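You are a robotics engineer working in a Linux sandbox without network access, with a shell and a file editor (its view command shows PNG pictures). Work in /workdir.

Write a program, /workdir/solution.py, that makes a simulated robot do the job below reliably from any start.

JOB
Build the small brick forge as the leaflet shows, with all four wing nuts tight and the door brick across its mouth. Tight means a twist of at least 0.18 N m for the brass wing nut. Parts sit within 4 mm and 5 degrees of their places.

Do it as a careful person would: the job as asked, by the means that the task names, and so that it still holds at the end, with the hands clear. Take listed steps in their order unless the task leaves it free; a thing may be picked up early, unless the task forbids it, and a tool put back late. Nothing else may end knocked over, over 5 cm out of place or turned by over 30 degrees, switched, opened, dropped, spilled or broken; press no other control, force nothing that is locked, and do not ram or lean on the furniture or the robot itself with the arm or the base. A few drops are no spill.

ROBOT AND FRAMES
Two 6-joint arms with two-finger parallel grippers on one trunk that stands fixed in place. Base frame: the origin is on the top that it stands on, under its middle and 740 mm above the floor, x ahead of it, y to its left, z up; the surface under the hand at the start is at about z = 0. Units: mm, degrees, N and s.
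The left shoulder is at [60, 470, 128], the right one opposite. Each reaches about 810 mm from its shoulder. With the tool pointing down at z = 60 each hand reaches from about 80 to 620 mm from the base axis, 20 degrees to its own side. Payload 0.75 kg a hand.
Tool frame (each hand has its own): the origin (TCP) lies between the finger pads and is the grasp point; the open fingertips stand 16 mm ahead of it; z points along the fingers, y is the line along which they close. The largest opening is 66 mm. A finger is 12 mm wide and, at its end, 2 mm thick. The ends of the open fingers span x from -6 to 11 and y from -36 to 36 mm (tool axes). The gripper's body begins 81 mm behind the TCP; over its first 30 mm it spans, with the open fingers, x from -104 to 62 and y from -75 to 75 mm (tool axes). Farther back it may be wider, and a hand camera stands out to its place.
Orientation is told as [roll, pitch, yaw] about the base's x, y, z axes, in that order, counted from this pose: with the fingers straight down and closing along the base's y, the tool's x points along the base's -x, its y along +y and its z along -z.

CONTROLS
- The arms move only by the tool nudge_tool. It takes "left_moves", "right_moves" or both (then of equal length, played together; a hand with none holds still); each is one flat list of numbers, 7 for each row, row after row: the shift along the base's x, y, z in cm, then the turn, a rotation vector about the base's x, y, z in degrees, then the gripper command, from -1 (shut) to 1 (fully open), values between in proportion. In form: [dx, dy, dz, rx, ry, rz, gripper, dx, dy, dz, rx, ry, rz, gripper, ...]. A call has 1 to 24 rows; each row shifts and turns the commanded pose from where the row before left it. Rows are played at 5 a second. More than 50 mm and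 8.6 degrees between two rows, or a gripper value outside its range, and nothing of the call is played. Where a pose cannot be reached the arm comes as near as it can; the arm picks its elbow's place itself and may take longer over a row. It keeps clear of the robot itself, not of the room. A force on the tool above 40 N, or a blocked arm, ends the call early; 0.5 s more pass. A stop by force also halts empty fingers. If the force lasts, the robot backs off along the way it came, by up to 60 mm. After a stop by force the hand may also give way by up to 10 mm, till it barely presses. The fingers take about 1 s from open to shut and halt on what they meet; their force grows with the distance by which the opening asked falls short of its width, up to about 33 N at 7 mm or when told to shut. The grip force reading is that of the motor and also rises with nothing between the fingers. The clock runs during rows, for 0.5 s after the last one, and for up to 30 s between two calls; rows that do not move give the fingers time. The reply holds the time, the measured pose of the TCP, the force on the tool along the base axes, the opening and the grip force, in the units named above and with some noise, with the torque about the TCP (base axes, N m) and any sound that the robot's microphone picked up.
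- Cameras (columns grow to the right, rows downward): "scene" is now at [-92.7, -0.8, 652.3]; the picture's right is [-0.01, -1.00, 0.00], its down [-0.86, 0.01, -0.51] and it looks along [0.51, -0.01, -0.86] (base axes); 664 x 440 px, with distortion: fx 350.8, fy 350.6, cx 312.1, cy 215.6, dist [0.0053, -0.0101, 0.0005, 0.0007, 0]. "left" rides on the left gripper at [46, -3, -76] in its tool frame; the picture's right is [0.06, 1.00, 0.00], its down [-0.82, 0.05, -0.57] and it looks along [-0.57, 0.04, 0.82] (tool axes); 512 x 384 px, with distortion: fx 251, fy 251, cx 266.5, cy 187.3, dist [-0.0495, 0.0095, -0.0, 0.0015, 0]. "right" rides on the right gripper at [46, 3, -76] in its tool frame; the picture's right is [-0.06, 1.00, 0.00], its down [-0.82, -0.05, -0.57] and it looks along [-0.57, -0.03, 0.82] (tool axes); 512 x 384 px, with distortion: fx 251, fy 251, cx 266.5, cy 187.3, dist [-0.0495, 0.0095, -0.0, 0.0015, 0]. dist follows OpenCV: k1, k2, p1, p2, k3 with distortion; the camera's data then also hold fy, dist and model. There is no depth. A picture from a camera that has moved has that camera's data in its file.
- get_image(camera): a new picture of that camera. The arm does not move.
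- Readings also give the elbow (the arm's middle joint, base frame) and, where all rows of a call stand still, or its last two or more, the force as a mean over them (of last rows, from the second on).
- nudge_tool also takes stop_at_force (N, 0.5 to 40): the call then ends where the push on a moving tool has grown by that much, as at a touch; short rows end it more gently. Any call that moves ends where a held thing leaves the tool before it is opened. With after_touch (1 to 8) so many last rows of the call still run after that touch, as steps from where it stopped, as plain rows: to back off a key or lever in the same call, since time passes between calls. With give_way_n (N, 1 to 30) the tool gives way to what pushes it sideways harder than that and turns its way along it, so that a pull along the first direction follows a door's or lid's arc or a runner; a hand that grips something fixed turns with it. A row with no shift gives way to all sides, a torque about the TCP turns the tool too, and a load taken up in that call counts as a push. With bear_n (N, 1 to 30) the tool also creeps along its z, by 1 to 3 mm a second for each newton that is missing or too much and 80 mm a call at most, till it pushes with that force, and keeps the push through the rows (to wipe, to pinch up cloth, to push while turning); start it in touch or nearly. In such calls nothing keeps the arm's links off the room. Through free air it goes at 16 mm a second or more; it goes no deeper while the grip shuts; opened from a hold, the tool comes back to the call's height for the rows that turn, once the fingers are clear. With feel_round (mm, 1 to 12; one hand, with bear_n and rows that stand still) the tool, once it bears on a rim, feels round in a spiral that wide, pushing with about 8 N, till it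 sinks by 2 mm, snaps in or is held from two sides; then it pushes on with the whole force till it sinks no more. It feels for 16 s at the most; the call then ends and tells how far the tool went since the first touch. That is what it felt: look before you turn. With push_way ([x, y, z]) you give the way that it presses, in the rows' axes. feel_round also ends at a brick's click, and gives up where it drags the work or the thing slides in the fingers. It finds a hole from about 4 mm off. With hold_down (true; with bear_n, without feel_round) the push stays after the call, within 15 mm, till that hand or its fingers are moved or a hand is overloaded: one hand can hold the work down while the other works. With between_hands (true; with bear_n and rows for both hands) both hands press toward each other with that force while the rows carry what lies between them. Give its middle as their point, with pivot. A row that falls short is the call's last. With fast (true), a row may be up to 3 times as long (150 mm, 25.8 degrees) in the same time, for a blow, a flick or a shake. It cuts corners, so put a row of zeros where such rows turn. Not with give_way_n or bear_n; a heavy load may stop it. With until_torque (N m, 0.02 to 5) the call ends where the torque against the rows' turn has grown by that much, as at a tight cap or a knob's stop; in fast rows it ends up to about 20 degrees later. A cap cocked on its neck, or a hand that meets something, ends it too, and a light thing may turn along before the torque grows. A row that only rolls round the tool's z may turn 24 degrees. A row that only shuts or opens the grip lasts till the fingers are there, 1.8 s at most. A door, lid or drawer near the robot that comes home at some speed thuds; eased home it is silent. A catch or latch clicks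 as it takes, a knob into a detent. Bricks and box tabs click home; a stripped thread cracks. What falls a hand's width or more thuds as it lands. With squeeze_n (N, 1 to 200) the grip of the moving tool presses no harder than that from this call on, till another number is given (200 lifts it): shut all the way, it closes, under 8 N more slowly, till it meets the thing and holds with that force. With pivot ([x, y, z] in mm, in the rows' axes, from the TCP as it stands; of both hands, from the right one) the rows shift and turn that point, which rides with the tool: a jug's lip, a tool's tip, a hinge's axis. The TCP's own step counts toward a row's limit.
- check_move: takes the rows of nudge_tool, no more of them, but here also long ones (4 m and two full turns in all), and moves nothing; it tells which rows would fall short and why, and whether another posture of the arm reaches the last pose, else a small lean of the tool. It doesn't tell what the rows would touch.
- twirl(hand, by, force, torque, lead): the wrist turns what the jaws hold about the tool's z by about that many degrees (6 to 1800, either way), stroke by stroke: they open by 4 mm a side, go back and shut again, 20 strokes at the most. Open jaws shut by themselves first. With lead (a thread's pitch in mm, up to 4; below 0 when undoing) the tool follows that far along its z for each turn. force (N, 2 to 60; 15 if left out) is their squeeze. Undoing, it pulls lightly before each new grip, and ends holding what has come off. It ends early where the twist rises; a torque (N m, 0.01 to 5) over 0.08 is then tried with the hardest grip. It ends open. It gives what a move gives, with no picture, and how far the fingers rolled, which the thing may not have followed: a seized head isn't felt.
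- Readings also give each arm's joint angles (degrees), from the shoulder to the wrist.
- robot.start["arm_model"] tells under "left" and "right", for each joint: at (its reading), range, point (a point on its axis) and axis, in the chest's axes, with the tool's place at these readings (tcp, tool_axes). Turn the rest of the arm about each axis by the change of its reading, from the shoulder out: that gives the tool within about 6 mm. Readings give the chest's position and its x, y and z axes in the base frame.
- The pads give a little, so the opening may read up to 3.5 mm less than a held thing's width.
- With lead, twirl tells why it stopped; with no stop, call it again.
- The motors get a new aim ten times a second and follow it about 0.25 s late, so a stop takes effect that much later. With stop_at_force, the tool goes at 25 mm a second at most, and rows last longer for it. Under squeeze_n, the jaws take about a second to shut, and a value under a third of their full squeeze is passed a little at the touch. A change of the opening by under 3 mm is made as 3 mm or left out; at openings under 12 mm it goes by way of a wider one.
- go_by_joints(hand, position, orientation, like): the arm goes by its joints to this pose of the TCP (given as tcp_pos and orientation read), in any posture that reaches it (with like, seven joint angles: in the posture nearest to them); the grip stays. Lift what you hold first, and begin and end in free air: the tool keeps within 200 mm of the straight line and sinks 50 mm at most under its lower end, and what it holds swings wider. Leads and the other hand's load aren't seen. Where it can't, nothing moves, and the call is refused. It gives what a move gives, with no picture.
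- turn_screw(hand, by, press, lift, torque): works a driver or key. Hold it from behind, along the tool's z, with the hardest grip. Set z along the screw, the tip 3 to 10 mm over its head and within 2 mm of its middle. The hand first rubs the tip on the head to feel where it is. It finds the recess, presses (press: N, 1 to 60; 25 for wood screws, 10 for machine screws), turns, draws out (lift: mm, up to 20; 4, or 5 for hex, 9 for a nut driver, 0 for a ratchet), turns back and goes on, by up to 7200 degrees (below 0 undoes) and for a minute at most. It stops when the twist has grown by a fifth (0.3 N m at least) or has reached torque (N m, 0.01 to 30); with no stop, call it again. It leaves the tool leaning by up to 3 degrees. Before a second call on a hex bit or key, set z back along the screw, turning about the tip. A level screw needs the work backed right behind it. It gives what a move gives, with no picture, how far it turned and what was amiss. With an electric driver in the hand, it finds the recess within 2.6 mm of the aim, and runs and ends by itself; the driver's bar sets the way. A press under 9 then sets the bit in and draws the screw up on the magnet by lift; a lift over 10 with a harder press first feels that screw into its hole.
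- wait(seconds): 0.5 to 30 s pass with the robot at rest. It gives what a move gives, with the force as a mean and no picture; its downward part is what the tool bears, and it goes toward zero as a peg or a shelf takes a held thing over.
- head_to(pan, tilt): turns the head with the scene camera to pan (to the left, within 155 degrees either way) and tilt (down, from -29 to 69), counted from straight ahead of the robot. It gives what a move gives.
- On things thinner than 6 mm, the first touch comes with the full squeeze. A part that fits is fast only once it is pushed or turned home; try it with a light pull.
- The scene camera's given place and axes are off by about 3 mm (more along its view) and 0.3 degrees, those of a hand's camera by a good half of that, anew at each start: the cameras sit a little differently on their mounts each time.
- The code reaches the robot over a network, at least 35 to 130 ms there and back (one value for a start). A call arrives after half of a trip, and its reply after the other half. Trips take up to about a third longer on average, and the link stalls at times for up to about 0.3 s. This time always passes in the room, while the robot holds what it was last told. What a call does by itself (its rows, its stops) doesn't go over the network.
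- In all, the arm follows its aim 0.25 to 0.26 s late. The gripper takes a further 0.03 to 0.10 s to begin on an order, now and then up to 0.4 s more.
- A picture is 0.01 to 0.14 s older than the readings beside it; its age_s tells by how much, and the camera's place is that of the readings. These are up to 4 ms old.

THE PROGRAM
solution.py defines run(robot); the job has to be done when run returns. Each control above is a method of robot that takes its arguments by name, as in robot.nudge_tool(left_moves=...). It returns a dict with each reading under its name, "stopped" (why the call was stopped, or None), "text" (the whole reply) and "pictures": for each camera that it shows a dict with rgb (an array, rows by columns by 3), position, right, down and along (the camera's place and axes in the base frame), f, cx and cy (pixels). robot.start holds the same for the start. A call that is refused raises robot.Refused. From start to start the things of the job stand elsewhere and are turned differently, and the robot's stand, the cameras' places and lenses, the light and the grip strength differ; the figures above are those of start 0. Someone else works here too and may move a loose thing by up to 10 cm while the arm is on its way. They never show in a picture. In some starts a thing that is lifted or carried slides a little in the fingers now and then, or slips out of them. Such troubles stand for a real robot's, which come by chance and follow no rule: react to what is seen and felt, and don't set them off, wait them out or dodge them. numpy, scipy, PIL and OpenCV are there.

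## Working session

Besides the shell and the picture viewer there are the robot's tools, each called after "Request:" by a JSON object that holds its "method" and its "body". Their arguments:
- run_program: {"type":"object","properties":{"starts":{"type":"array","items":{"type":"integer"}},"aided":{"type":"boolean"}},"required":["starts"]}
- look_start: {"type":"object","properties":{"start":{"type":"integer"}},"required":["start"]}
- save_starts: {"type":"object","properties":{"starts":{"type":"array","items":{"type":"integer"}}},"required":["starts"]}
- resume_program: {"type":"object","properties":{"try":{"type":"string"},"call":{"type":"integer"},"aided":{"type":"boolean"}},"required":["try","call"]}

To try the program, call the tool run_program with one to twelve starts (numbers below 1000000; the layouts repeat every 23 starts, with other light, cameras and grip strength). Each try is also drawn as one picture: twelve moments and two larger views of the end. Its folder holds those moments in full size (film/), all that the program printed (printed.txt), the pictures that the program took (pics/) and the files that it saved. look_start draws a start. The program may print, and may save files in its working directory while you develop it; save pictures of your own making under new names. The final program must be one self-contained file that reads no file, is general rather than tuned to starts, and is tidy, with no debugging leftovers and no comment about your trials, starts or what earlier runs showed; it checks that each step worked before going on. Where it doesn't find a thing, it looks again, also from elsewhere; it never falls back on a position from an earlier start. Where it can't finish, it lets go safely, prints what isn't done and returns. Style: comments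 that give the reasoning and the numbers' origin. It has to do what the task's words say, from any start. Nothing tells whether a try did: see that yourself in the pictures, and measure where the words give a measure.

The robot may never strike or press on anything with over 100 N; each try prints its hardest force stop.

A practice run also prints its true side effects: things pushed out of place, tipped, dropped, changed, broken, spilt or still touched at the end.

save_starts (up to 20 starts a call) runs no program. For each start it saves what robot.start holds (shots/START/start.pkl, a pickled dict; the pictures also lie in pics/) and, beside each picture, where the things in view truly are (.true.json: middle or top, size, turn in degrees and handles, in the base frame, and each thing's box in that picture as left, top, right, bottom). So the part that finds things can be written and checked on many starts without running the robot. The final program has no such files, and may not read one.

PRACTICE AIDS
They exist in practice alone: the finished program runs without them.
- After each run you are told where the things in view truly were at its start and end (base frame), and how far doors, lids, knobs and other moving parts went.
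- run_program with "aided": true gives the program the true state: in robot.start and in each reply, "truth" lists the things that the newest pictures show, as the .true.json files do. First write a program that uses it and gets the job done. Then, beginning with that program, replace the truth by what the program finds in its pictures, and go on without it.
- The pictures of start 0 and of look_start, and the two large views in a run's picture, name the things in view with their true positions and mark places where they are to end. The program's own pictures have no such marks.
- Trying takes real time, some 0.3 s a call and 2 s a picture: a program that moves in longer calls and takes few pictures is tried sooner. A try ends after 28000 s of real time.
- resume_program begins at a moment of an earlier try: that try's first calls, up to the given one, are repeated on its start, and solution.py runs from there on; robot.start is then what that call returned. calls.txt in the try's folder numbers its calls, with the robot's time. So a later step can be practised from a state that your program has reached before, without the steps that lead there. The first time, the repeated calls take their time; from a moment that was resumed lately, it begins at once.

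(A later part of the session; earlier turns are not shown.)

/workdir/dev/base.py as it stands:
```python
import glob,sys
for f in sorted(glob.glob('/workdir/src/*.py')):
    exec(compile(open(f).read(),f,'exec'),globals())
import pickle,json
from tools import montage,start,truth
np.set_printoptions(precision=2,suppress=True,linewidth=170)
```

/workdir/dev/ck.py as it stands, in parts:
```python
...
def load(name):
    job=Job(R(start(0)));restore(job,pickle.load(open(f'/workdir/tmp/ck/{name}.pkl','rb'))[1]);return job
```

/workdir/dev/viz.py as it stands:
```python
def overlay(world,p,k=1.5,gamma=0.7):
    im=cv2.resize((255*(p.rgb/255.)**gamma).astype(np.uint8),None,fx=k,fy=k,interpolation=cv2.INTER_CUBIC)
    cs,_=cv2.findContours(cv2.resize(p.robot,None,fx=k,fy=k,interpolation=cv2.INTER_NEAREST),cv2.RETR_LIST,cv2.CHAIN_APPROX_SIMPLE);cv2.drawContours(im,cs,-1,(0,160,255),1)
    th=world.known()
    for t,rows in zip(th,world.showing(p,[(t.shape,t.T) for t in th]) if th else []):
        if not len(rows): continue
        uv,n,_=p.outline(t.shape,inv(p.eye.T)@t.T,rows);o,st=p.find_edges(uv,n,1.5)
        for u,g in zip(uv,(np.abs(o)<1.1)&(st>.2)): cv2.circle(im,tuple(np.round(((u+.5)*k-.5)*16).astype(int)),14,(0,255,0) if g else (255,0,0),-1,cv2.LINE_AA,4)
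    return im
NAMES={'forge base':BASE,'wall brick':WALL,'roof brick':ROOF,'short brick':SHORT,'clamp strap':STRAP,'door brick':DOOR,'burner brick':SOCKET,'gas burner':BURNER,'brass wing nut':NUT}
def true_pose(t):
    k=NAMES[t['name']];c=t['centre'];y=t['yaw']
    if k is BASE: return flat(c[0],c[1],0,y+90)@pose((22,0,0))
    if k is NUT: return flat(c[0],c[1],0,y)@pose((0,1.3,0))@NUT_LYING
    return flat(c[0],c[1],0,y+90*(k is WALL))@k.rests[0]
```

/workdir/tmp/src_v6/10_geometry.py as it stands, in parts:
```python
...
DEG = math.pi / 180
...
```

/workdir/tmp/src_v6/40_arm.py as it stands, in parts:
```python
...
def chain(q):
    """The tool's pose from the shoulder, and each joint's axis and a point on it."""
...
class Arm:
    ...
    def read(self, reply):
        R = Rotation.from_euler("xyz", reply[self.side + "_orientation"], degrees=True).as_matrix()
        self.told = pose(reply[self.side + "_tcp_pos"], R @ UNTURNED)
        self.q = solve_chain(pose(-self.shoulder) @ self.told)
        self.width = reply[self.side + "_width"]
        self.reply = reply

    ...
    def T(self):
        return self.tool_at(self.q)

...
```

```bash
cd /workdir; python3 dev/n.py 035_start157 960 1030 9 230 | head -120; cat dev/n.py; cat dev/ov.py; ls tmp/ff
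```

```text
960 follow 1 6 contact lag [0.5 -1.5 -3.5] at [342.9 -110.4 234.8] q3 56 F [-9.7, 11.0, -4.9] w 20.5
961 follow 4 9 contact lag [-0.1 -1.5 -5.4] at [343.1 -109.1 195.6] q3 64 F [1.6, -1.4, 1.0] w 20.5
962 follow 1 9.0 contact lag [1.4 -0.8 -7.3] at [342.2 -109. 194.5] q3 64 F [-1.5, 0.6, 0.2] w 20.5
964 opening (47,) 46.7 0.0
965 follow 4 14 lag [1.7 -0.6 -9.6] at [340.2 -108.6 250.4] q3 58 F [1.6, -1.9, -4.0] w 46.7
965 check_place left burner@[341. -116.6 107.9]/-166 <[-0.6 -0.8 108. ] y-165 t0>
966 look left corr [0.1 -0. 0. ] 0.0 wing n:0.88 burner:0.98 strap:0.98 strap:0.66 roof b:0.95 wing n:0.93 wing n:0.62 base:0.93 burner:0.58(0.7,0.2)
967 CHECKPOINT step 16 call 967
967 step 16
968 look scene base:0.98 roof b:0.94 burner:0.91 strap:1.00 door b:0.93 wall b:0.90 burner:0.90 wall b:0.92 wall b:0.78 roof b:1.00 wall b:0.62
968 route [1.7,Stop(left <[570.6 233.6 74.3] y-63 t145> o39 d0),Goal(<[246.6 -114.9 38. ] y90 t0> True),Stop(left <[241.7 -113.5 112.4] y-15 t145> o26 d0)] cpu 1.1
968 grasp door@[573.2 228.8 -0.1]/42 Stop(left <[570.6 233.6 74.3] y-63 t145> o39 d0)
969 follow 2 42 lag [-1.6 -2.6 -0.9] at [572.3 236.2 125.2] q3 81 F [12.6, -2.8, -1.3] w 38.8
970 look left corr [0.2 0.3 0.5] 0.0 door b:0.96
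971 follow 3 14 lag [1.1 1.3 -4.3] at [569.5 232.2 100.6] q3 83 F [0.6, -0.7, 4.3] w 38.8
972 look left corr [0. -0. 0.2] 0.0 door b:0.91
973 follow 1 14 lag [-0.2 1.2 -1.4] at [570.6 232.4 105.7] q3 82 F [-0.9, -0.2, -4.1] w 38.8
973 settle [-0.2 1.2 -1.4 0.1 -0.1 -0. ] -> [-0.17 1.2 -1.4 0.09 -0.15 -0.04] 0 calls
974 follow 3 10 contact lag [-0.4 -0.5 -1.7] at [570.9 234.1 78. ] q3 84 F [0.7, -0.2, 3.3] w 38.8
975 settle [-0.4 -0.5 -3.7 -0.1 -0. 0.3] -> [0.02 -1.31 0.12 -0.05 0.18 -0.05] 1 calls
976 opening (0,) 19.0 33.0
977 follow 3 14 lag [1.9 -1.5 7.7] at [568.3 236.5 96.1] q3 83 F [3.0, -0.3, -10.0] w 19.0
978 look left corr [0. 0. -0.] 0.0 door b*:0.87(0.9,0.5)
978 place Goal(<[246.6 -114.9 38. ] y90 t0> True) Stop(left <[241.7 -113.5 112.4] y-15 t145> o26 d0)
981 follow 10 30 lag [-1.8 -2. -8.9] at [225.1 -110.5 150.6] q3 46 F [1.2, -9.7, -0.5] w 19.0
982 look left corr [-0.2 -0.3 -0.6] 0.1 roof b:0.16 strap:0.17 wing n:0.79 door b*:0.24 wall b:0.46 base:0.58 wall b:0.39 wall b:0.60 wall b:0.06 wing n:1.00
982 FORGE MOVED [1.2 0. ] [0.59, 0.09, 0.89, 0.54, 1.0, 0.74, 0.96, 1.0, 0.79]
982 TROUBLE the door does not show in the fingers
982 recover
984 route [2.0,Stop(left <[224.8 -110.7 148. ] y-16 t145> o0 d0),Goal(<[247.9 -114.5 38.1] y89 t0> True),Stop(left <[242.6 -112.2 111.7] y-16 t145> o26 d0)]
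984 place Goal(<[247.9 -114.5 38.1] y89 t0> True) Stop(left <[242.6 -112.2 111.7] y-16 t145> o26 d0)
985 follow 1 30 lag [0.7 0.5 8.7] at [223.9 -112.5 133.1] q3 48 F [-0.9, -0.6, 0.9] w 19.4
986 look left corr [0. -0. 0.1] 0.0 roof b:0.67 strap:1.00 wing n:0.73 wall b:0.97 wall b:0.71 wall b:0.48 wall b:0.86 base:0.48 door b*:0.51(5.5,7.1)
986 thread_in left . 7.908050017072064
987 follow 3 10 lag [12.9 4.7 5.6] at [228.6 -115.7 118.4] q3 63 F [0.9, -21.0, -5.0] w 19.4
988 look left corr [-0. 0. -0.] 0.0 roof b:0.61 door b*:0.38 wall b:1.00 wall b:0.38 strap:1.00 wall b:0.27 wall b:0.90
996 settle [8.6 11.5 10.3 4.3 2.9 0.1] -> [3.74 4.01 -2.69 0.26 0.19 0.89] 8 calls
997 follow 1 6 contact lag [-0.3 0.5 -6.8] at [237.3 -114.1 125.5] q3 55 F [-9.6, -2.3, 2.1] w 19.4
998 look left corr [-0.1 0. 0. ] 0.0 roof b:0.21 strap:0.39 door b*:0.37 wing n:0.37 base:0.37 wall b:0.50 wall b:0.14 wall b:0.54
998 FORGE MOVED [2.6 0.8] [0.35, 0.95, 0.28, 1.0, 0.75, 1.0, 0.37]
998 TROUBLE the door does not show in the fingers
998 recover
1000 !! nudge_tool stopped in row 13 (left hand): the held thing left the tool ['stopped in row 13 (left hand): the held thing left the tool'] 
1000 TROUBLE the left arm was stopped: stopped in row 13 (left hand): the held thing left the tool
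1000 recover
1002 opening (30,) 30.0 0.0
1004 look scene wall b:0.33 roof b:0.92 base:0.82
1004 inspect door@[303.4 -88.8 0. ]/93
1006 follow 4 42 lag [-1.6 -1.7 -0.9] at [231.6 541.7 270.9] q3 112 F [3.4, 2.4, 4.1] w 30.0
1007 follow 1 42 lag [1.7 -1.6 3.2] at [144.2 -164.8 181. ] q3 123 F [0.1, 0.5, 4.2] w 65.7
1008 look right corr [-0. -0.3 -1. ] 0.2 base:0.65 strap:0.64 burner:0.66 roof b:0.78 burner:0.95 wall b:0.13 wall b:0.76 wall b:0.73 wing n:0.92 wing n:0.81 wall b:0.22
1008 search_forge door <[303.4 -88.8 0. ] y93 t0>
1009 follow 1 42 lag [-3.4 3.5 1. ] at [243.4 -123. 234.3] q3 93 F [-3.4, -6.5, -5.2] w 65.7
1010 look right corr [-0.5 0.2 0.2] 0.1 burner:0.47 roof b:0.60 base:0.86 strap:0.54 burner:0.97 wing n:0.85 wing n:0.78 wall b:0.64 wall b:1.00 wall b:0.09 wing n:0.95 wall b:0.50 strap:1.00 roof b:0.25
1010 FALLEN True door@[310.8 -111.3 234.5]/27 9.39011139803342 [([245.0, -185.0, 78.0], -75.0, 15)] cpu 4.1
1011 look scene base:0.82 roof b:0.95 strap:1.00 wall b:0.75 wall b:0.89 burner:0.85 wall b:0.41
1011 route [1.3632037421570968,Stop(right <[308.5 -102.3 309.4] y102 t169> o39 d0),Goal(<[249. -110.3 38.1] y-92 t0> True),Stop(right <[246.1 -109.3 113.6] y-17 t160> o26 d0)] cpu 1.5
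1011 grasp door@[310.8 -111.3 234.5]/27 Stop(right <[308.5 -102.3 309.4] y102 t169> o39 d0)
1012 follow 6 42 lag [0.7 -0.7 -2.5] at [307.8 -101.6 362. ] q3 32 F [-8.3, -10.2, -11.3] w 38.8
1013 look right corr [0.2 -0.2 0.4] 0.0 base:0.73 burner:0.97 roof b:0.92 strap:0.74 wing n:0.95 roof b:1.00 strap:1.00 door b:0.15
1013 search_forge door <[310.8 -111.3 234.5] y27 t9>
1014 follow 1 42 lag [1.8 0.3 -0.4] at [244.4 -139.6 235.6] q3 96 F [5.1, 9.1, 4.5] w 65.7
1015 look right corr [-0.1 0.2 -0.4] 0.1 base:0.88 burner:0.52 roof b:0.72 strap:0.59 burner:1.00 wing n:0.91 wing n:0.90 wall b:0.75 wall b:0.28 wall b:0.96 wing n:0.90 wall b:0.56 strap:1.00 roof b:0.11
1015 FALLEN True door@[381. -91.6 231.7]/25 2.931792853096094 [([245.0, -185.0, 78.0], -75.0, 15)] cpu 4.1
1015 TROUBLE the door has shifted on the forge
1015 recover
1018 look scene base:0.83 roof b:0.93 door b:0.25 strap:1.00 wall b:0.69 burner:1.00 wall b:0.35 wall b:1.00 roof b:0.60
1018 survey
1019 follow 1 42 lag [-1.4 -1.2 -1.7] at [231.4 -538.8 271.7] q3 112 F [5.3, -1.3, 3.3] w 65.7
1021 look scene base:0.80 roof b:0.89 door b:0.32 burner:0.92 strap:1.00 wall b:0.74 burner:0.97 roof b:0.88 wall b:0.74 strap:0.96 wall b:0.33 wall b:0.59
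1023 look scene base:0.83 roof b:0.95 door b:0.34 strap:1.00 burner:1.00 wall b:0.79 burner:1.00 roof b:0.96 strap:1.00 wall b:0.24
1025 look scene base:0.88 roof b:0.94 door b:0.29 burner:1.00 strap:1.00 wall b:0.92 burner:0.96 roof b:0.96 strap:1.00 wall b:1.00 wall b:0.47 wall b:0.62
1025 route [1.7,Stop(right <[382.8 -93.1 306.3] y99 t148> o39 d0),Goal(<[249. -110.1 38.1] y-92 t0> True),Stop(right <[244.1 -108.5 112.4] y-17 t145> o26 d0)] cpu 1.2
1025 grasp door@[380.9 -91.7 231.8]/25 Stop(right <[382.8 -93.1 306.3] y99 t148> o39 d0)
1026 follow 1 42 lag [-1.2 -4.7 1.9] at [384. -88.4 354.4] q3 40 F [-11.6, -8.2, -10.4] w 38.8
1027 look right corr [0.6 -0.1 0. ] 0.1 base:0.92 roof b:0.92 burner:0.96 strap:0.98 roof b:1.00 door b:0.20
1027 search_forge door <[380.9 -91.7 231.8] y25 t3>
1029 follow 2 42 lag [3. 4.3 1.1] at [430.4 -143.1 234.1] q3 45 F [1.6, 0.9, 3.5] w 65.7
1030 look right corr [-0.3 0.3 -0.5] 0.1 base:0.82 burner:0.58 roof b:0.73 strap:0.56 burner:0.84 wing n:0.90 wing n:0.82 short :0.57 wing n:0.53 short :1.00 wall b:0.77 wall b:0.56 wall b:0.80
1030 FALLEN True door@[303. -58.7 252.8]/71 84.46303607701768 [([245.0, -185.0, 78.0], -75.0, 15)] cpu 3.0
1030 TROUBLE the door has shifted on the forge
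1030 recover
#!/usr/bin/env python3
"""n.py RUN FROM TO [level] [width]: trace between two calls. level 0: no follow/look/settle/opening; 1: all"""
import sys,re,glob
run=glob.glob('/workdir/runs/'+sys.argv[1]+'*') if not sys.argv[1][-1].isdigit() or '_' not in sys.argv[1] else ['/workdir/runs/'+sys.argv[1]]
a,b=int(sys.argv[2]),int(sys.argv[3]);lv=int(sys.argv[4]) if len(sys.argv)>4 else 1;W=int(sys.argv[5]) if len(sys.argv)>5 else 150
n=0
for l in open(run[0]+'/notes.txt'):
    m=re.match(r'\[(\d+) \d+s\]( *)(.*)',l)
    if not m or not a<=int(m[1])<=b: continue
    t=m[3]
    if re.match(r"!! \w+ None \['stops so far",t) or t.startswith(('carry','verify','height_of','view ')): continue
    if lv==0 and t.startswith(('follow','look','settle','opening')): continue
    t=re.sub(r' +',' ',t).replace('[ ','[').replace(' brick','').replace('; the commanded pose is now the measured one','')
    t=re.sub(r' cpu 0\.\d','',t)
    print(m[1],t[:W]);n+=1
    if n>110: print('...');break
#!/usr/bin/env python3
"""ov.py RUN n n n ... -> tmp/a.png"""
import sys,cv2,numpy as np,glob
run=sys.argv[1];ims=[]
for n in sys.argv[2:]:
    tag='d' if n.endswith('d') else '';f=f'/workdir/runs/{run}/ov/{int(n.rstrip("d")):04d}{tag}.jpg';im=cv2.imread(f)
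    im=cv2.resize(im,(640,480),interpolation=cv2.INTER_AREA) if len(sys.argv)>4 else cv2.resize(im,(768,576));cv2.putText(im,n,(4,16),0,0.6,(0,255,255));ims.append(im)
c=3 if len(ims) not in (2,4) else 2
if len(ims)==1: c=1
while len(ims)%c: ims.append(ims[0]*0)
cv2.imwrite('/workdir/tmp/a.png',np.vstack([np.hstack(ims[i:i+c]) for i in range(0,len(ims),c)]))
035_start139_984.pkl
035_start141_1001.pkl
035_start141_1017.pkl
035_start141_1020.pkl
035_start141_1034.pkl
035_start141_1037.pkl
035_start141_1052.pkl
035_start141_1067.pkl
035_start141_1070.pkl
035_start141_1073.pkl
035_start141_1076.pkl
035_start141_1091.pkl
035_start141_1106.pkl
035_start141_966.pkl
035_start141_984.pkl
035_start143_327.pkl
035_start144_282.pkl
035_start157_1010.pkl
035_start157_1015.pkl
035_start157_1030.pkl
035_start157_1046.pkl
035_start157_1061.pkl
035_start157_1077.pkl
035_start157_1092.pkl
035_start157_1095.pkl
035_start157_1098.pkl
035_start157_1101.pkl
035_start157_1117.pkl
035_start157_1131.pkl
035_start157_1146.pkl
035_start157_1150.pkl
035_start157_1165.pkl
035_start157_1168.pkl
035_start157_1183.pkl
035_start157_1199.pkl
035_start157_1202.pkl
035_start157_1217.pkl
035_start157_1234.pkl
035_start157_1237.pkl
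035_start157_1253.pkl
035_start157_1256.pkl
035_start157_1271.pkl
035_start157_1287.pkl
035_start157_1301.pkl
035_start157_1317.pkl
035_start157_1332.pkl
```

```bash
cd /workdir; python3 dev/ov.py 035_start157 978 982 986 988 998 1010; cat dev/tr.py; python3 dev/tr.py 035_start157 door 965 1012; python3 dev/tr.py 035_start157 base 965 1012
```

```text
#!/usr/bin/env python3
"""tr.py RUN name FROM TO : truth of things in the forge's frame"""
import sys,pickle,numpy as np
run,name,a,b=sys.argv[1],sys.argv[2],int(sys.argv[3]),int(sys.argv[4])
f=open(f'/workdir/runs/{run}/pics.pkl','rb');base=None;last=None
while True:
    try: c,cam,_,truth,_=pickle.load(f)
    except EOFError: break
    for t in truth or []:
        if 'base' in t['name']: base=t
    if a<=c<=b:
        y=np.radians(base['yaw']+90);R=np.array([[np.cos(y),-np.sin(y)],[np.sin(y),np.cos(y)]]);o=np.array(base['centre'][:2])+R[:,0]*22
        out=[(tuple(np.round(np.r_[(np.array(t['centre'][:2])-o)@R,t['centre'][2]],1).tolist()),round(t['yaw']-base['yaw'],1),t.get('tilt')) for t in truth if name in t['name'] and (len(sys.argv)>5 or np.linalg.norm(np.array(t['centre'][:2])-o)<150)]
        if out!=last: print(c,cam,out)
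        last=out
966 left []
982 left [((-115.1, 2.4, 115.0), -15.0, 7)]
986 left [((-116.0, 1.4, 99.0), -15.0, 8)]
988 left [((-110.9, -5.6, 84.0), -22.0, 5)]
998 left [((-107.8, -6.0, 90.0), -21.0, 15)]
1004 scene [((-95.3, -77.6, 78.0), 17.0, 15)]
966 left [((-22.0, -0.0, 74.0), 0.0, 0)]
```

View /workdir/tmp/a.png

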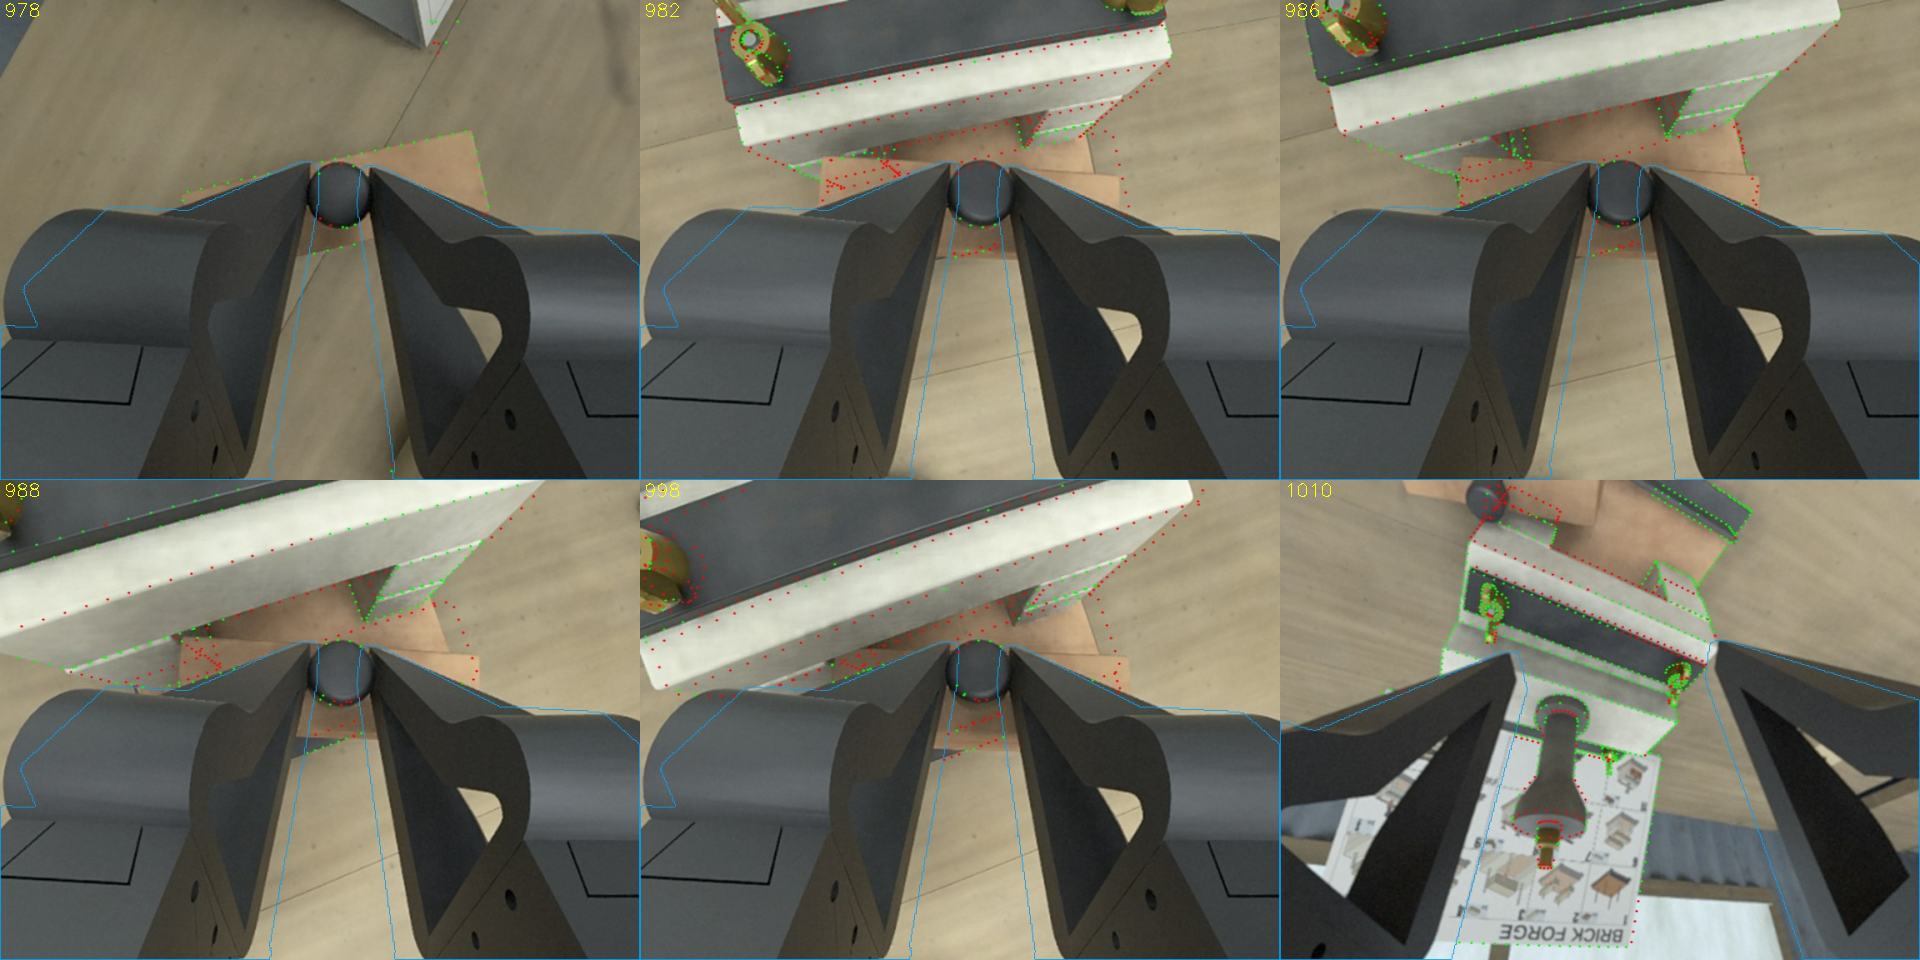

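```bash
cd /workdir; for r in runs/03[025]_*; do n=$(basename $r); c=$(grep "CHECKPOINT step 16" $r/notes.txt | sed 's/.*call //'); [ -z "$c" ] && continue; echo "== $n $(awk -v c=$c '{match($0,/^\[([0-9]+)/,m); if (m[1]>=c) print}' $r/notes.txt 2>/dev/null | grep -c TROUBLE)"; python3 dev/tr.py $n door $c $((c+60)) 2>/dev/null | grep -v '\[\]' | head -4 | tr '\n' ' '; echo; done
```

```text
== 030_start15 0
1036 left [((-115.0, -1.2, 99.0), 0.0, 1)] 1038 left [((-95.1, 1.4, 82.0), 0.0, 1)] 1045 left [((-96.1, 0.4, 76.0), 0.0, 0)] 1049 left [((-96.1, 0.4, 75.0), 0.0, 0)] 
== 030_start2 24

== 030_start40 25

== 030_start45 2
1057 right [((-108.2, -3.0, 104.0), 3.0, 21)] 1061 right [((-105.1, -2.1, 104.0), 6.0, 13)] 1081 right [((-114.0, 1.2, 104.0), 180.0, 1)] 
== 032_start115 8
970 left [((-122.0, 2.2, 97.0), 184.0, 14)] 974 left [((-122.1, 0.2, 98.0), 184.0, 14)] 1005 right [((-114.0, 1.8, 104.0), -1.0, 0)] 1007 right [((-95.0, 1.8, 87.0), -1.0, 1)] 
== 032_start117 0
1134 left [((-112.3, 0.7, 101.0), 0.0, 1)] 1136 left [((-96.5, -2.1, 81.0), -1.0, 1)] 1143 left [((-93.0, 0.3, 75.0), 0.0, 1)] 1150 left [((-94.2, -0.5, 75.0), 0.0, 0)] 
== 032_start122 0
910 left [((-111.0, 1.6, 101.0), 180.0, 0)] 912 left [((-97.0, -0.7, 86.0), 179.0, 0)] 916 left [((-94.0, -0.7, 75.0), 180.0, 0)] 
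== 032_start124 0
1052 left [((-114.0, -1.0, 98.0), 0.0, 1)] 1054 left [((-95.0, -1.0, 87.0), 0.0, 0)] 1060 left [((-97.0, 1.0, 75.0), 0.0, 0)] 1067 left [((-96.0, 0.0, 75.0), 0.0, 0)] 
== 032_start125 0
1085 left [((-115.0, -2.0, 100.0), 0.0, 1)] 1087 left [((-93.0, 1.0, 86.0), 0.0, 1)] 1091 left [((-95.0, 0.0, 75.0), 0.0, 1)] 1095 left [((-95.0, -1.0, 75.0), 0.0, 0)] 
== 032_start127 5
1013 left [((-117.2, 1.3, 99.0), 0.0, 8)] 1017 left [((-119.4, -0.5, 112.0), 0.0, 8)] 1019 left [((-101.4, -1.1, 84.0), 0.0, 7)] 1024 left [((-96.4, -1.5, 82.0), -1.0, 7)] 
== 032_start129 2
1173 left [((-107.2, -1.5, 102.0), 175.0, 18)] 1177 left [((-105.1, 0.3, 102.0), 175.0, 14)] 1179 left [((-102.3, -3.8, 95.0), 177.0, 15)] 
== 032_start132 0
983 left [((-115.0, -1.6, 100.0), 181.0, 1)] 985 left [((-93.0, -0.2, 78.0), 180.0, 1)] 989 left [((-94.0, -1.3, 75.0), 181.0, 0)] 
== 032_start133 0
1009 right [((-111.3, -1.8, 102.0), -1.0, 1)] 1011 right [((-96.0, 2.2, 86.0), 0.0, 1)] 1015 right [((-95.0, 2.1, 77.0), 0.0, 0)] 1020 right [((-95.2, 0.1, 75.0), -1.0, 0)] 
== 032_start135 0
1005 left [((-113.0, -2.0, 100.0), 180.0, 1)] 1007 left [((-94.0, -1.0, 83.0), 180.0, 1)] 1014 left [((-95.0, -1.0, 75.0), 180.0, 0)] 
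== 032_start136 4
990 right [((-115.4, 0.8, 115.0), 180.0, 1)] 992 right [((-93.7, -2.5, 86.0), 179.0, 1)] 
== 035_start139 23
980 scene [((-97.0, -2.0, 78.0), 180.0, 22)] 
== 035_start140 0
1000 left [((-113.6, 0.5, 100.0), -180.0, 1)] 1002 left [((-95.5, -1.0, 79.0), -180.0, 0)] 1007 left [((-94.8, 2.9, 75.0), -180.0, 0)] 1013 left [((-93.2, 0.6, 75.0), -181.0, 0)] 
== 035_start142 2
970 left [((-111.0, 0.6, 93.0), -4.0, 9)] 1001 right [((-113.1, -2.4, 98.0), 180.0, 1)] 1003 right [((-94.0, 0.3, 86.0), 181.0, 1)] 1006 right [((-94.0, -1.7, 75.0), 180.0, 1)] 
== 035_start143 0
987 left [((-121.0, -1.3, 103.0), -1.0, 14)] 989 left [((-95.0, 0.3, 84.0), 0.0, 1)] 994 left [((-96.0, 0.3, 77.0), 0.0, 1)] 999 left [((-96.0, 0.3, 75.0), -1.0, 0)] 
== 035_start144 1
981 left [((-116.1, -1.7, 99.0), 180.0, 1)] 983 left [((-97.0, 1.6, 81.0), 180.0, 1)] 988 left [((-94.1, -1.5, 76.0), 180.0, 1)] 995 left [((-98.0, 0.7, 75.0), 180.0, 0)] 
== 035_start146 0
1017 left [((-114.0, 1.0, 95.0), 1.0, 1)] 1019 left [((-94.0, 0.0, 86.0), 1.0, 1)] 1023 left [((-95.0, -1.0, 75.0), 1.0, 0)] 
== 035_start149 0
1026 left [((-111.0, 0.0, 100.0), 180.0, 1)] 1028 left [((-98.0, 0.0, 86.0), 180.0, 1)] 1033 left [((-97.0, -1.0, 76.0), 180.0, 1)] 1038 left [((-95.0, 0.0, 75.0), 180.0, 0)] 
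== 035_start151 0
1002 left [((-113.0, -0.4, 99.0), 0.0, 5)] 1004 left [((-95.0, 0.3, 88.0), 0.0, 1)] 1008 left [((-96.1, -2.7, 75.0), -1.0, 1)] 1013 left [((-95.1, -2.7, 75.0), 0.0, 0)] 
== 035_start153 0
1007 left [((-113.0, -0.2, 101.0), 180.0, 1)] 1009 left [((-94.0, -0.5, 88.0), 180.0, 0)] 1012 left [((-94.0, -0.5, 75.0), 180.0, 0)] 
== 035_start157 24
982 left [((-115.1, 2.4, 115.0), -15.0, 7)] 986 left [((-116.0, 1.4, 99.0), -15.0, 8)] 988 left [((-110.9, -5.6, 84.0), -22.0, 5)] 998 left [((-107.8, -6.0, 90.0), -21.0, 15)] 
== 035_start160 0
1028 right [((-112.0, -2.0, 105.0), 0.0, 1)] 1030 right [((-93.0, 0.0, 83.0), 0.0, 1)] 1036 right [((-93.0, 1.0, 79.0), 0.0, 1)] 1043 right [((-94.0, 0.0, 75.0), 0.0, 0)] 
```

```bash
cd /workdir; for r in runs/035_*; do echo "== $r"; grep -E "TROUBLE|INJECT|FORGE MOVED|limit at" $r/notes.txt | cut -c1-130 | head -14; done
```

```text
== runs/035_start139
[974 1699s]       INJECT late drop door brick@[222.6 -96.7  69.1]/-91
[976 1701s]       TROUBLE injected drop
[985 1712s]   TROUBLE no way to bring the door brick to its place
[988 1722s]   TROUBLE no way to bring the door brick to its place
[991 1728s]   TROUBLE no way to bring the door brick to its place
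[994 1734s]   TROUBLE no way to bring the door brick to its place
[997 1741s]   TROUBLE no way to bring the door brick to its place
[1000 1748s]   TROUBLE no way to bring the door brick to its place
[1003 1753s]   TROUBLE no way to bring the door brick to its place
[1006 1760s]   TROUBLE no way to bring the door brick to its place
[1009 1766s]   TROUBLE no way to bring the door brick to its place
[1012 1773s]   TROUBLE no way to bring the door brick to its place
[1015 1780s]   TROUBLE no way to bring the door brick to its place
[1018 1787s]   TROUBLE no way to bring the door brick to its place
== runs/035_start140
[644 1073s]         TROUBLE the wing nut's thread does not take
[648 1077s]         TROUBLE the wing nut's thread does not take
== runs/035_start141
[25 41s]     TROUBLE the wing nut is not where it was seen
[321 529s]     TROUBLE the right arm was stopped: stopped in row 5 (right hand): the held thing left the tool; the commanded pose 
[954 1674s]       INJECT late drop burner brick@[356.1   7.9 192.4]/91
[956 1677s]       TROUBLE injected drop
[975 1729s]         !! nudge_tool stopped in row 11 (right hand): the force on the tool passed its limit at 53 N (the readings are
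[975 1729s]       TROUBLE the right arm was stopped: stopped in row 11 (right hand): the force on the tool passed its limit at 53 
[984 1749s]         TROUBLE the burner brick has shifted on the forge
[1001 1786s]         TROUBLE the burner brick has shifted on the forge
[1020 1832s]         TROUBLE the burner brick has shifted on the forge
[1037 1870s]         TROUBLE the burner brick has shifted on the forge
[1052 1899s]         TROUBLE the burner brick has shifted on the forge
[1076 1971s]         TROUBLE the burner brick has shifted on the forge
[1091 2005s]         TROUBLE the burner brick has shifted on the forge
[1106 2034s]         TROUBLE the burner brick has shifted on the forge
== runs/035_start142
[56 97s]       TROUBLE the right arm was stopped: out of reach
[289 499s]       FORGE MOVED [1.2 0.5] [0.92, 0.92, 0.88, 0.98]
[316 537s]       FORGE MOVED [0.6 0.4] [0.83, 0.97, 0.88]
[654 1151s]     TROUBLE the right arm was stopped: stopped in row 5 (right hand): the held thing left the tool; the commanded pose
[938 1672s]       INJECT late drop burner@[ 330.1 -120.8  170.1]/-179
[940 1674s]       TROUBLE injected drop
[970 1725s]       TROUBLE the door brick sits badly in the fingers
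[976 1744s]       TROUBLE the door brick sits badly in the fingers
== runs/035_start143
[261 401s]         FORGE MOVED [1.  0.3] [1.0, 0.75, 0.79]
[316 479s]       INJECT late drop strap@[265.9  37.2 165.1]/91
[318 482s]       TROUBLE injected drop
== runs/035_start144
[37 70s]       FORGE MOVED [2.  0.2] [0.86]
[39 72s]         FORGE MOVED [3.3 0.2] [0.95]
[272 463s]       INJECT late drop roof brick@[251.  -45.7 178.5]/-88
[274 466s]       TROUBLE injected drop
[314 548s]         FORGE MOVED [1.  0.3] [1.0, 0.15, 0.57]
[872 1580s]       TROUBLE no room for this grip on the burner brick
[886 1609s]         !! nudge_tool stopped in row 8 (right hand): the force on the tool passed its limit at 40 N (the readings are 
[886 1609s]       TROUBLE the right arm was stopped: stopped in row 8 (right hand): the force on the tool passed its limit at 40 N
[959 1717s]       TROUBLE the left arm was stopped: stopped in row 5 (left hand): the held thing left the tool; the commanded pose
== runs/035_start146
[169 271s]       TROUBLE the fingers do not get down round the short brick
[202 332s]       INJECT late drop short brick@[378.5  70.6 129.5]/89
[204 335s]       TROUBLE injected drop
[230 374s]       TROUBLE the short brick does not go down
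[302 490s]       FORGE MOVED [1.5 0.8] [1.0, 0.88, 0.66]
== runs/035_start149
[37 61s]         TROUBLE the fingers do not get down round the wing nut
[206 324s]       TROUBLE the left arm does not reach that far
== runs/035_start151
[74 152s]       FORGE MOVED [5.3 0. ] [0.96]
[110 219s]       FORGE MOVED [4.7 0.1] [0.75, 0.91]
[140 266s]       FORGE MOVED [3.8 0.3] [0.84, 0.67, 0.92]
[222 398s]       FORGE MOVED [1.2 0. ] [0.81, 0.91, 1.0, 1.0]
[344 600s]         FORGE MOVED [0.3 0. ] [0.62, 0.69, 0.98]
[1004 1740s]         FORGE MOVED [1.5 0.1] [1.0, 1.0, 0.29]
== runs/035_start153
[712 1280s]       TROUBLE the wing nut is not where it was
[729 1315s]       TROUBLE the wing nut is not where it was
[746 1345s]       TROUBLE the wing nut is not where it was
[763 1380s]       TROUBLE the wing nut is not where it was
[794 1461s]       TROUBLE the right arm was stopped: out of reach
[801 1492s]       TROUBLE the right arm was stopped: out of reach
== runs/035_start157
[265 476s]         TROUBLE the roof brick is not where it was
[313 556s]       FORGE MOVED [0.9 0.9] [0.77, 0.62, 0.73]
[346 598s]         FORGE MOVED [0.9 0.5] [0.72, 1.0]
[354 608s]       FORGE MOVED [0.5 0. ] [0.71, 0.71, 0.94]
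[944 1705s]       FORGE MOVED [1.4 0.1] [1.0, 1.0]
[982 1762s]       FORGE MOVED [1.2 0. ] [0.59, 0.09, 0.89, 0.54, 1.0, 0.74, 0.96, 1.0, 0.79]
[982 1762s]       TROUBLE the door brick does not show in the fingers
[998 1780s]         FORGE MOVED [2.6 0.8] [0.35, 0.95, 0.28, 1.0, 0.75, 1.0, 0.37]
[998 1780s]         TROUBLE the door brick does not show in the fingers
[1000 1786s]     TROUBLE the left arm was stopped: stopped in row 13 (left hand): the held thing left the tool; the commanded pose
[1015 1820s]         TROUBLE the door brick has shifted on the forge
[1030 1850s]         TROUBLE the door brick has shifted on the forge
[1046 1882s]         TROUBLE the door brick has shifted on the forge
[1058 1903s]         FORGE MOVED [0.4 0.4] [0.9, 1.0, 0.82, 0.85, 0.98, 0.68]
== runs/035_start160
[229 410s]       TROUBLE the left arm was stopped: out of reach
```

```bash
cd /workdir; cat dev/slips.py; cat dev/ck.py; cat > dev/doorpath.py <<'E'
import sys,pickle,glob,numpy as np
src=''.join(open(f).read() for f in sorted(glob.glob('/workdir/src/*.py')));exec(src)
for r in sys.argv[1:]:
    f=open(r+'/moves.pkl','rb');out=[];first=None
    while True:
        try: m=pickle.load(f)
        except EOFError: break
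        if m['load']!='door brick': first=None; continue
        if first is None: first=chain(m['q0'])[0]
        up=first[:3,:3].T@Z
        if m['pace']==30:
            qs=[m['q0'],*m['path']];t=[]
            for a,b in zip(qs,qs[1:]):
                for s in np.linspace(0,1,12): t.append(math.acos(min(1,(chain(a+s*(b-a))[0][:3,:3]@up)[2]))/DEG)
            out.append((m['call'],round(max(t)),round(t[-1]),len(m['path'])))
    print(r[5:],out[:5])
E
python3 dev/doorpath.py runs/030_start15 runs/030_start45 runs/032* runs/035*
```

```text
#!/usr/bin/env python3
"""where slips happened: the step's last pick/place lines and where the part was next seen"""
import sys,re,glob,pickle,numpy as np
for run in sorted(sys.argv[1:]):
    try: L=open(run+'/notes.txt').read().split('\n')
    except: continue
    pick=place=None
    for i,l in enumerate(L):
        if re.search(r'\] +pick ',l): pick=l;place=None
        if re.search(r'\] +place ',l): place=l
        if 'TROUBLE' in l and ('left the tool' in l or 'left the fingers' in l):
            c=int(l[1:].split()[0]);pc=int(pick[1:].split()[0])
            nxt=[x for x in L[i:i+12] if 'inspect' in x or 'seek' in x][:1]
            f=lambda s:re.sub(r' +',' ',s.split(']',1)[1])
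            row=re.search(r'row (\d+)',l)
            print(run[5:],c,'+%d'%(c-pc),'row',row and row[1],f(pick).split('Stop')[0][5:48],'|',f(place).split('Stop')[0][11:50] if place else '-','|',f(nxt[0])[8:50] if nxt else '')
"""load a checkpoint offline: job=load('030_start2_1190')"""
from base import *
import os,time
_h=open('/workdir/dev/harness.py').read()
exec(_h[_h.index('def brief'):_h.index('def trace')]);exec(_h[_h.index('def restore'):_h.index('def checkpoint')])
class Dev: calls=0
class R:
    Refused=KeyError
    def __init__(s,st): s.start=st
def load(name):
    job=Job(R(start(0)));restore(job,pickle.load(open(f'/workdir/tmp/ck/{name}.pkl','rb'))[1]);return job
030_start15 [(1035, 31, 0, 9)]
030_start45 [(1037, 3, 3, 2), (1056, 69, 6, 8), (1060, 7, 6, 1), (1065, 11, 2, 8), (1080, 2, 2, 2)]
032_start115 [(969, 55, 3, 11), (973, 3, 3, 1), (978, 19, 3, 9), (1004, 15, 4, 10)]
032_start117 [(1116, 6, 6, 5), (1133, 5, 1, 6)]
032_start122 [(909, 45, 2, 10)]
032_start124 [(1051, 27, 2, 7)]
032_start125 [(1084, 12, 1, 11)]
032_start127 [(1012, 37, 1, 12), (1016, 2, 1, 1), (1051, 11, 1, 1), (1070, 1, 1, 3)]
032_start129 [(1153, 44, 2, 9), (1172, 59, 4, 12), (1176, 5, 4, 1), (1184, 44, 2, 10), (1204, 8, 3, 9)]
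032_start131 []
032_start132 [(982, 41, 12, 11)]
032_start133 [(1008, 28, 3, 12)]
032_start135 [(1004, 27, 2, 12)]
032_start136 [(960, 64, 2, 11), (989, 34, 3, 8)]
035_start139 [(957, 1, 1, 2), (974, 51, 2, 10)]
035_start140 [(983, 2, 2, 1), (999, 0, 0, 3)]
035_start141 []
035_start142 [(969, 63, 6, 12), (975, 57, 14, 4), (980, 28, 25, 10), (1000, 15, 0, 9)]
035_start143 [(986, 42, 2, 11)]
035_start144 [(980, 44, 10, 10)]
035_start146 [(1016, 49, 2, 11)]
035_start149 [(1025, 9, 1, 12)]
035_start151 [(1001, 39, 5, 12)]
035_start153 [(1006, 44, 1, 10)]
035_start157 [(981, 94, 6, 10), (985, 6, 6, 1)]
035_start160 [(1009, 3, 3, 1), (1027, 27, 6, 11)]
```

```bash
cd /workdir; cat > dev/loadpath.py <<'E'
import sys,pickle,glob,re,numpy as np
src=''.join(open(f).read() for f in sorted(glob.glob('/workdir/src/*.py')));exec(src)
D=collections.defaultdict(list)
for r in sys.argv[1:]:
    looks={}
    for l in open(r+'/notes.txt'):
        m=re.match(r'\[(\d+) .*look (left|right).*\*:([\d.]+)(\(([\d.]+),([\d.]+)\))?',l)
        if m: looks[int(m[1])]=(float(m[3]),float(m[5] or 0),float(m[6] or 0))
    lost={int(l[1:].split()[0]) for l in open(r+'/notes.txt') if 'left the tool' in l}
    f=open(r+'/moves.pkl','rb');first=None
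    while True:
        try: m=pickle.load(f)
        except EOFError: break
        if not m['load'] or m['pace']!=30: continue
        up=chain(m['q0'])[0][:3,:3].T@Z
        qs=[m['q0'],*m['path']];t=[]
        for a,b in zip(qs,qs[1:]):
            for s in np.linspace(0,1,12): t.append(math.acos(min(1,(chain(a+s*(b-a))[0][:3,:3]@up)[2]))/DEG)
        if m['call']+1 in looks and t[-1]<15: D[m['load']].append((max(t),*looks[m['call']+1]))
for k,v in D.items():
    v=np.array(v);print(k)
    for lo,hi in((0,15),(15,30),(30,45),(45,200)):
        s=v[(v[:,0]>=lo)&(v[:,0]<hi)]
        if len(s): print('  ',lo,hi,len(s),'sup',np.percentile(s[:,1],[10,50]).round(2),'mm',np.percentile(s[:,2],[50,90,100]).round(1),'deg',np.percentile(s[:,3],[50,90,100]).round(1))
E
python3 dev/loadpath.py runs/032* runs/035*
```

```text
wall brick
   0 15 84 sup [0.93 0.97] mm [0. 0. 4.] deg [0.  0.  4.8]
   15 30 26 sup [0.86 0.96] mm [0.  0.2 2.1] deg [0.  0.1 2.7]
   30 45 4 sup [0.76 0.82] mm [0.  0.4 0.5] deg [0.  0.1 0.1]
short brick
   0 15 40 sup [0.92 0.96] mm [0.  0.2 2.4] deg [0.  0.5 2.1]
   15 30 19 sup [0.91 0.98] mm [0.  2.7 3.5] deg [0.  1.8 2.5]
   30 45 2 sup [0.94 0.97] mm [0. 0. 0.] deg [0. 0. 0.]
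   45 200 1 sup [1. 1.] mm [0. 0. 0.] deg [0. 0. 0.]
roof brick
   0 15 35 sup [0.95 0.99] mm [0.  1.3 2.8] deg [0.  2.4 4.3]
   15 30 13 sup [0.9  0.97] mm [0. 0. 0.] deg [0. 0. 0.]
   30 45 2 sup [0.92 0.94] mm [0. 0. 0.] deg [0. 0. 0.]
strap
   0 15 46 sup [0.94 0.97] mm [0.  1.2 2.7] deg [0.  1.4 4.2]
wing nut
   0 15 90 sup [0.92 0.96] mm [0.3 0.7 2. ] deg [0.7 1.1 1.8]
   15 30 4 sup [0.95 0.95] mm [0.2 0.3 0.3] deg [0.6 1.1 1.3]
burner brick
   0 15 17 sup [0.99 1.  ] mm [0.  0.  5.6] deg [0.  0.  0.7]
   15 30 7 sup [0.74 1.  ] mm [0. 0. 0.] deg [0. 0. 0.]
burner
   0 15 15 sup [0.65 0.77] mm [0.  1.3 1.4] deg [0.  0.6 0.9]
   15 30 1 sup [0.6 0.6] mm [3.2 3.2 3.2] deg [0.9 0.9 0.9]
   45 200 8 sup [0.75 0.81] mm [0.8 0.8 0.9] deg [0.4 0.5 0.6]
door brick
   0 15 13 sup [0.23 0.83] mm [0.  0.6 5.5] deg [0.  0.2 7.1]
   15 30 7 sup [0.48 0.88] mm [0.  0.7 1.8] deg [0.  0.4 0.9]
   30 45 7 sup [0.24 0.84] mm [0.  0.2 0.5] deg [0.  0.2 0.6]
   45 200 7 sup [0.15 0.41] mm [0.  1.2 3.1] deg [0.  1.4 3.4]
```

```bash
cd /workdir; ls dev; cat dev/base.py; cat dev/t_plan.py; ls runs/035_start157/pics | head -5; ls runs/035_start157; du -sh runs tmp; df -h /workdir | tail -1
```

```text
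CAP
FAULTS
ba.py
ba2.py
ba3.py
ba4.py
ba5.py
base.py
cal.py
cal2.py
cal3.py
cal4.py
cal5.py
ck.py
col.py
doorpath.py
e1.py
e2.py
ed.py
fin.py
fin2.py
fin3.py
harness.py
hold.py
kin.py
lf.py
lf2.py
lf3.py
loadpath.py
mk.sh
mv.py
n.py
ns.py
ov.py
rel.py
slips.py
t_b2.py
t_b3.py
t_body.py
t_burner.py
t_d2.py
t_dbg.py
t_detect.py
t_door.py
t_ik.py
t_ik2.py
t_n1.py
t_n2.py
t_n3.py
t_plan.py
t_probe.py
t_probe2.py
t_probe3.py
t_probe4.py
t_probe5.py
t_sag.py
t_sc.py
t_why.py
tb.py
tools.py
tr.py
viz.py
x1.py
x2.py
x3.py
x4.py
x5.py
xlib.py
import glob,sys
for f in sorted(glob.glob('/workdir/src/*.py')):
    exec(compile(open(f).read(),f,'exec'),globals())
import pickle,json
from tools import montage,start,truth
np.set_printoptions(precision=2,suppress=True,linewidth=170)
"""Dry run of the Job's planning on true layouts: picks and places happen at once."""
from base import *
exec(open('viz.py').read())
import time,os
class R:
    Refused=KeyError
    def __init__(s,st): s.start=st
    def get_image(s,camera): return {'pictures':s.start['pictures']}
def lean(T): return round(180-tilt_of(T))
class Dry(Job):
    def glance(s): pass
    def recover(s): raise SystemExit
    def screw_down(s,nut): s.plan.fork(nut)
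    def shove(s,th,p):
        s.txt+=f' SHOVE({p.arm.side[0]}{lean(p.tool)} {th.T[:2,3].round()}/{yaw_of(th.T):.0f}->{p.outcome[:2,3].round()}/{yaw_of(p.outcome):.0f}) ';s.world.set(th,p.outcome,spread(1,1))
    def carry(s,th,way):
        cost,pick,g,pl=way;k=th.kind
        s.txt+=(f' [{k.name[:5]}]' if k is not s.kind else '')+f'{pick.arm.side[0].upper()}{lean(pick.tool)}'+(f'd{pl.drop}' if pl.drop else '')+(f'({cost:.0f})' if cost>3 else '')+('SKEW' if k is NUT and pick.grip.cost>=4 and is_lying(k,th.T) else '')
        s.world.set(th,g.T if g.final or k is not NUT else flat(*g.T[:2,3],0,yaw_of(g.T))@(NUT_LYING if is_lying(NUT,g.T) else NUT_STANDING),spread(1,1),s.world.base if g.final else None);th.built_in=g.final
for n in map(int,sys.argv[1:]):
    job=Dry(R(start(n)));w=job.world;P=job.plan;t0=time.time();rng=np.random.default_rng(n+int(os.environ.get('S',0)))
    for t in truth(n):
        k=NAMES[t['name']];th=[x for x in w.things if x.kind is k and x.local is None]
        if th: w.set(th[0],true_pose(t),spread(1,1))
        if k is STRAP: w.rack.append(th[0].T)
    p=w.take('scene');w.detect(p,[LEAFLET,HOLDER],least=.45);w.spot_nuts(p)
    for t in w.known(NUT):
        if t.sketchy: w.set(t,flat(*t.T[:2,3],0,rng.uniform(0,360))@NUT_LYING,spread(1,1))
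    for t in w.things:
        if t.local is None and t.kind not in (LEAFLET,HOLDER):
            ob=P.obstacles();w.set(t,next(s for s in (s@t.kind.rests[0] for s in P.spots()) if s[1,3]<-200 and min(clearance(t.shape,s,*o,40) for o in ob)>35),spread(1,1))
    for a in w.arms:
        s=1 if a.side=='left' else -1;a.q=a.reach(grip_at((230,s*540,260),180+25*s,0,0))
    out=[]
    for i,(kind,place) in enumerate(STEPS):
        job.txt=kind.name[:5]+':';job.kind=kind
        try: job.step(i)
        except (SystemExit,Trouble):
            th=job.loose(kind)[0];job.txt+=f'FAIL(picks {len(P.holds(th,P.obstacles(th),30))} at {th.T[:3,3].round()} {round(yaw_of(th.T))})';w.set(th,w.base.T@place,spread(1,1),w.base);th.built_in=True
        if not os.environ.get('F') or any(x in job.txt for x in ('FAIL','[')) or job.txt.count('L')+job.txt.count('R')>3: out.append(job.txt)
    print(n,round(time.time()-t0),' '.join(out),flush=True)
000_left.json
000_left.png
000_right.json
000_right.png
000_scene.json
calls.txt
film
film.png
moves.pkl
notes.txt
ov
pics
pics.pkl
printed.txt
solution.py
3.5G	runs
460M	tmp
/dev/vda        252G  5.5G   76G   7% /
```

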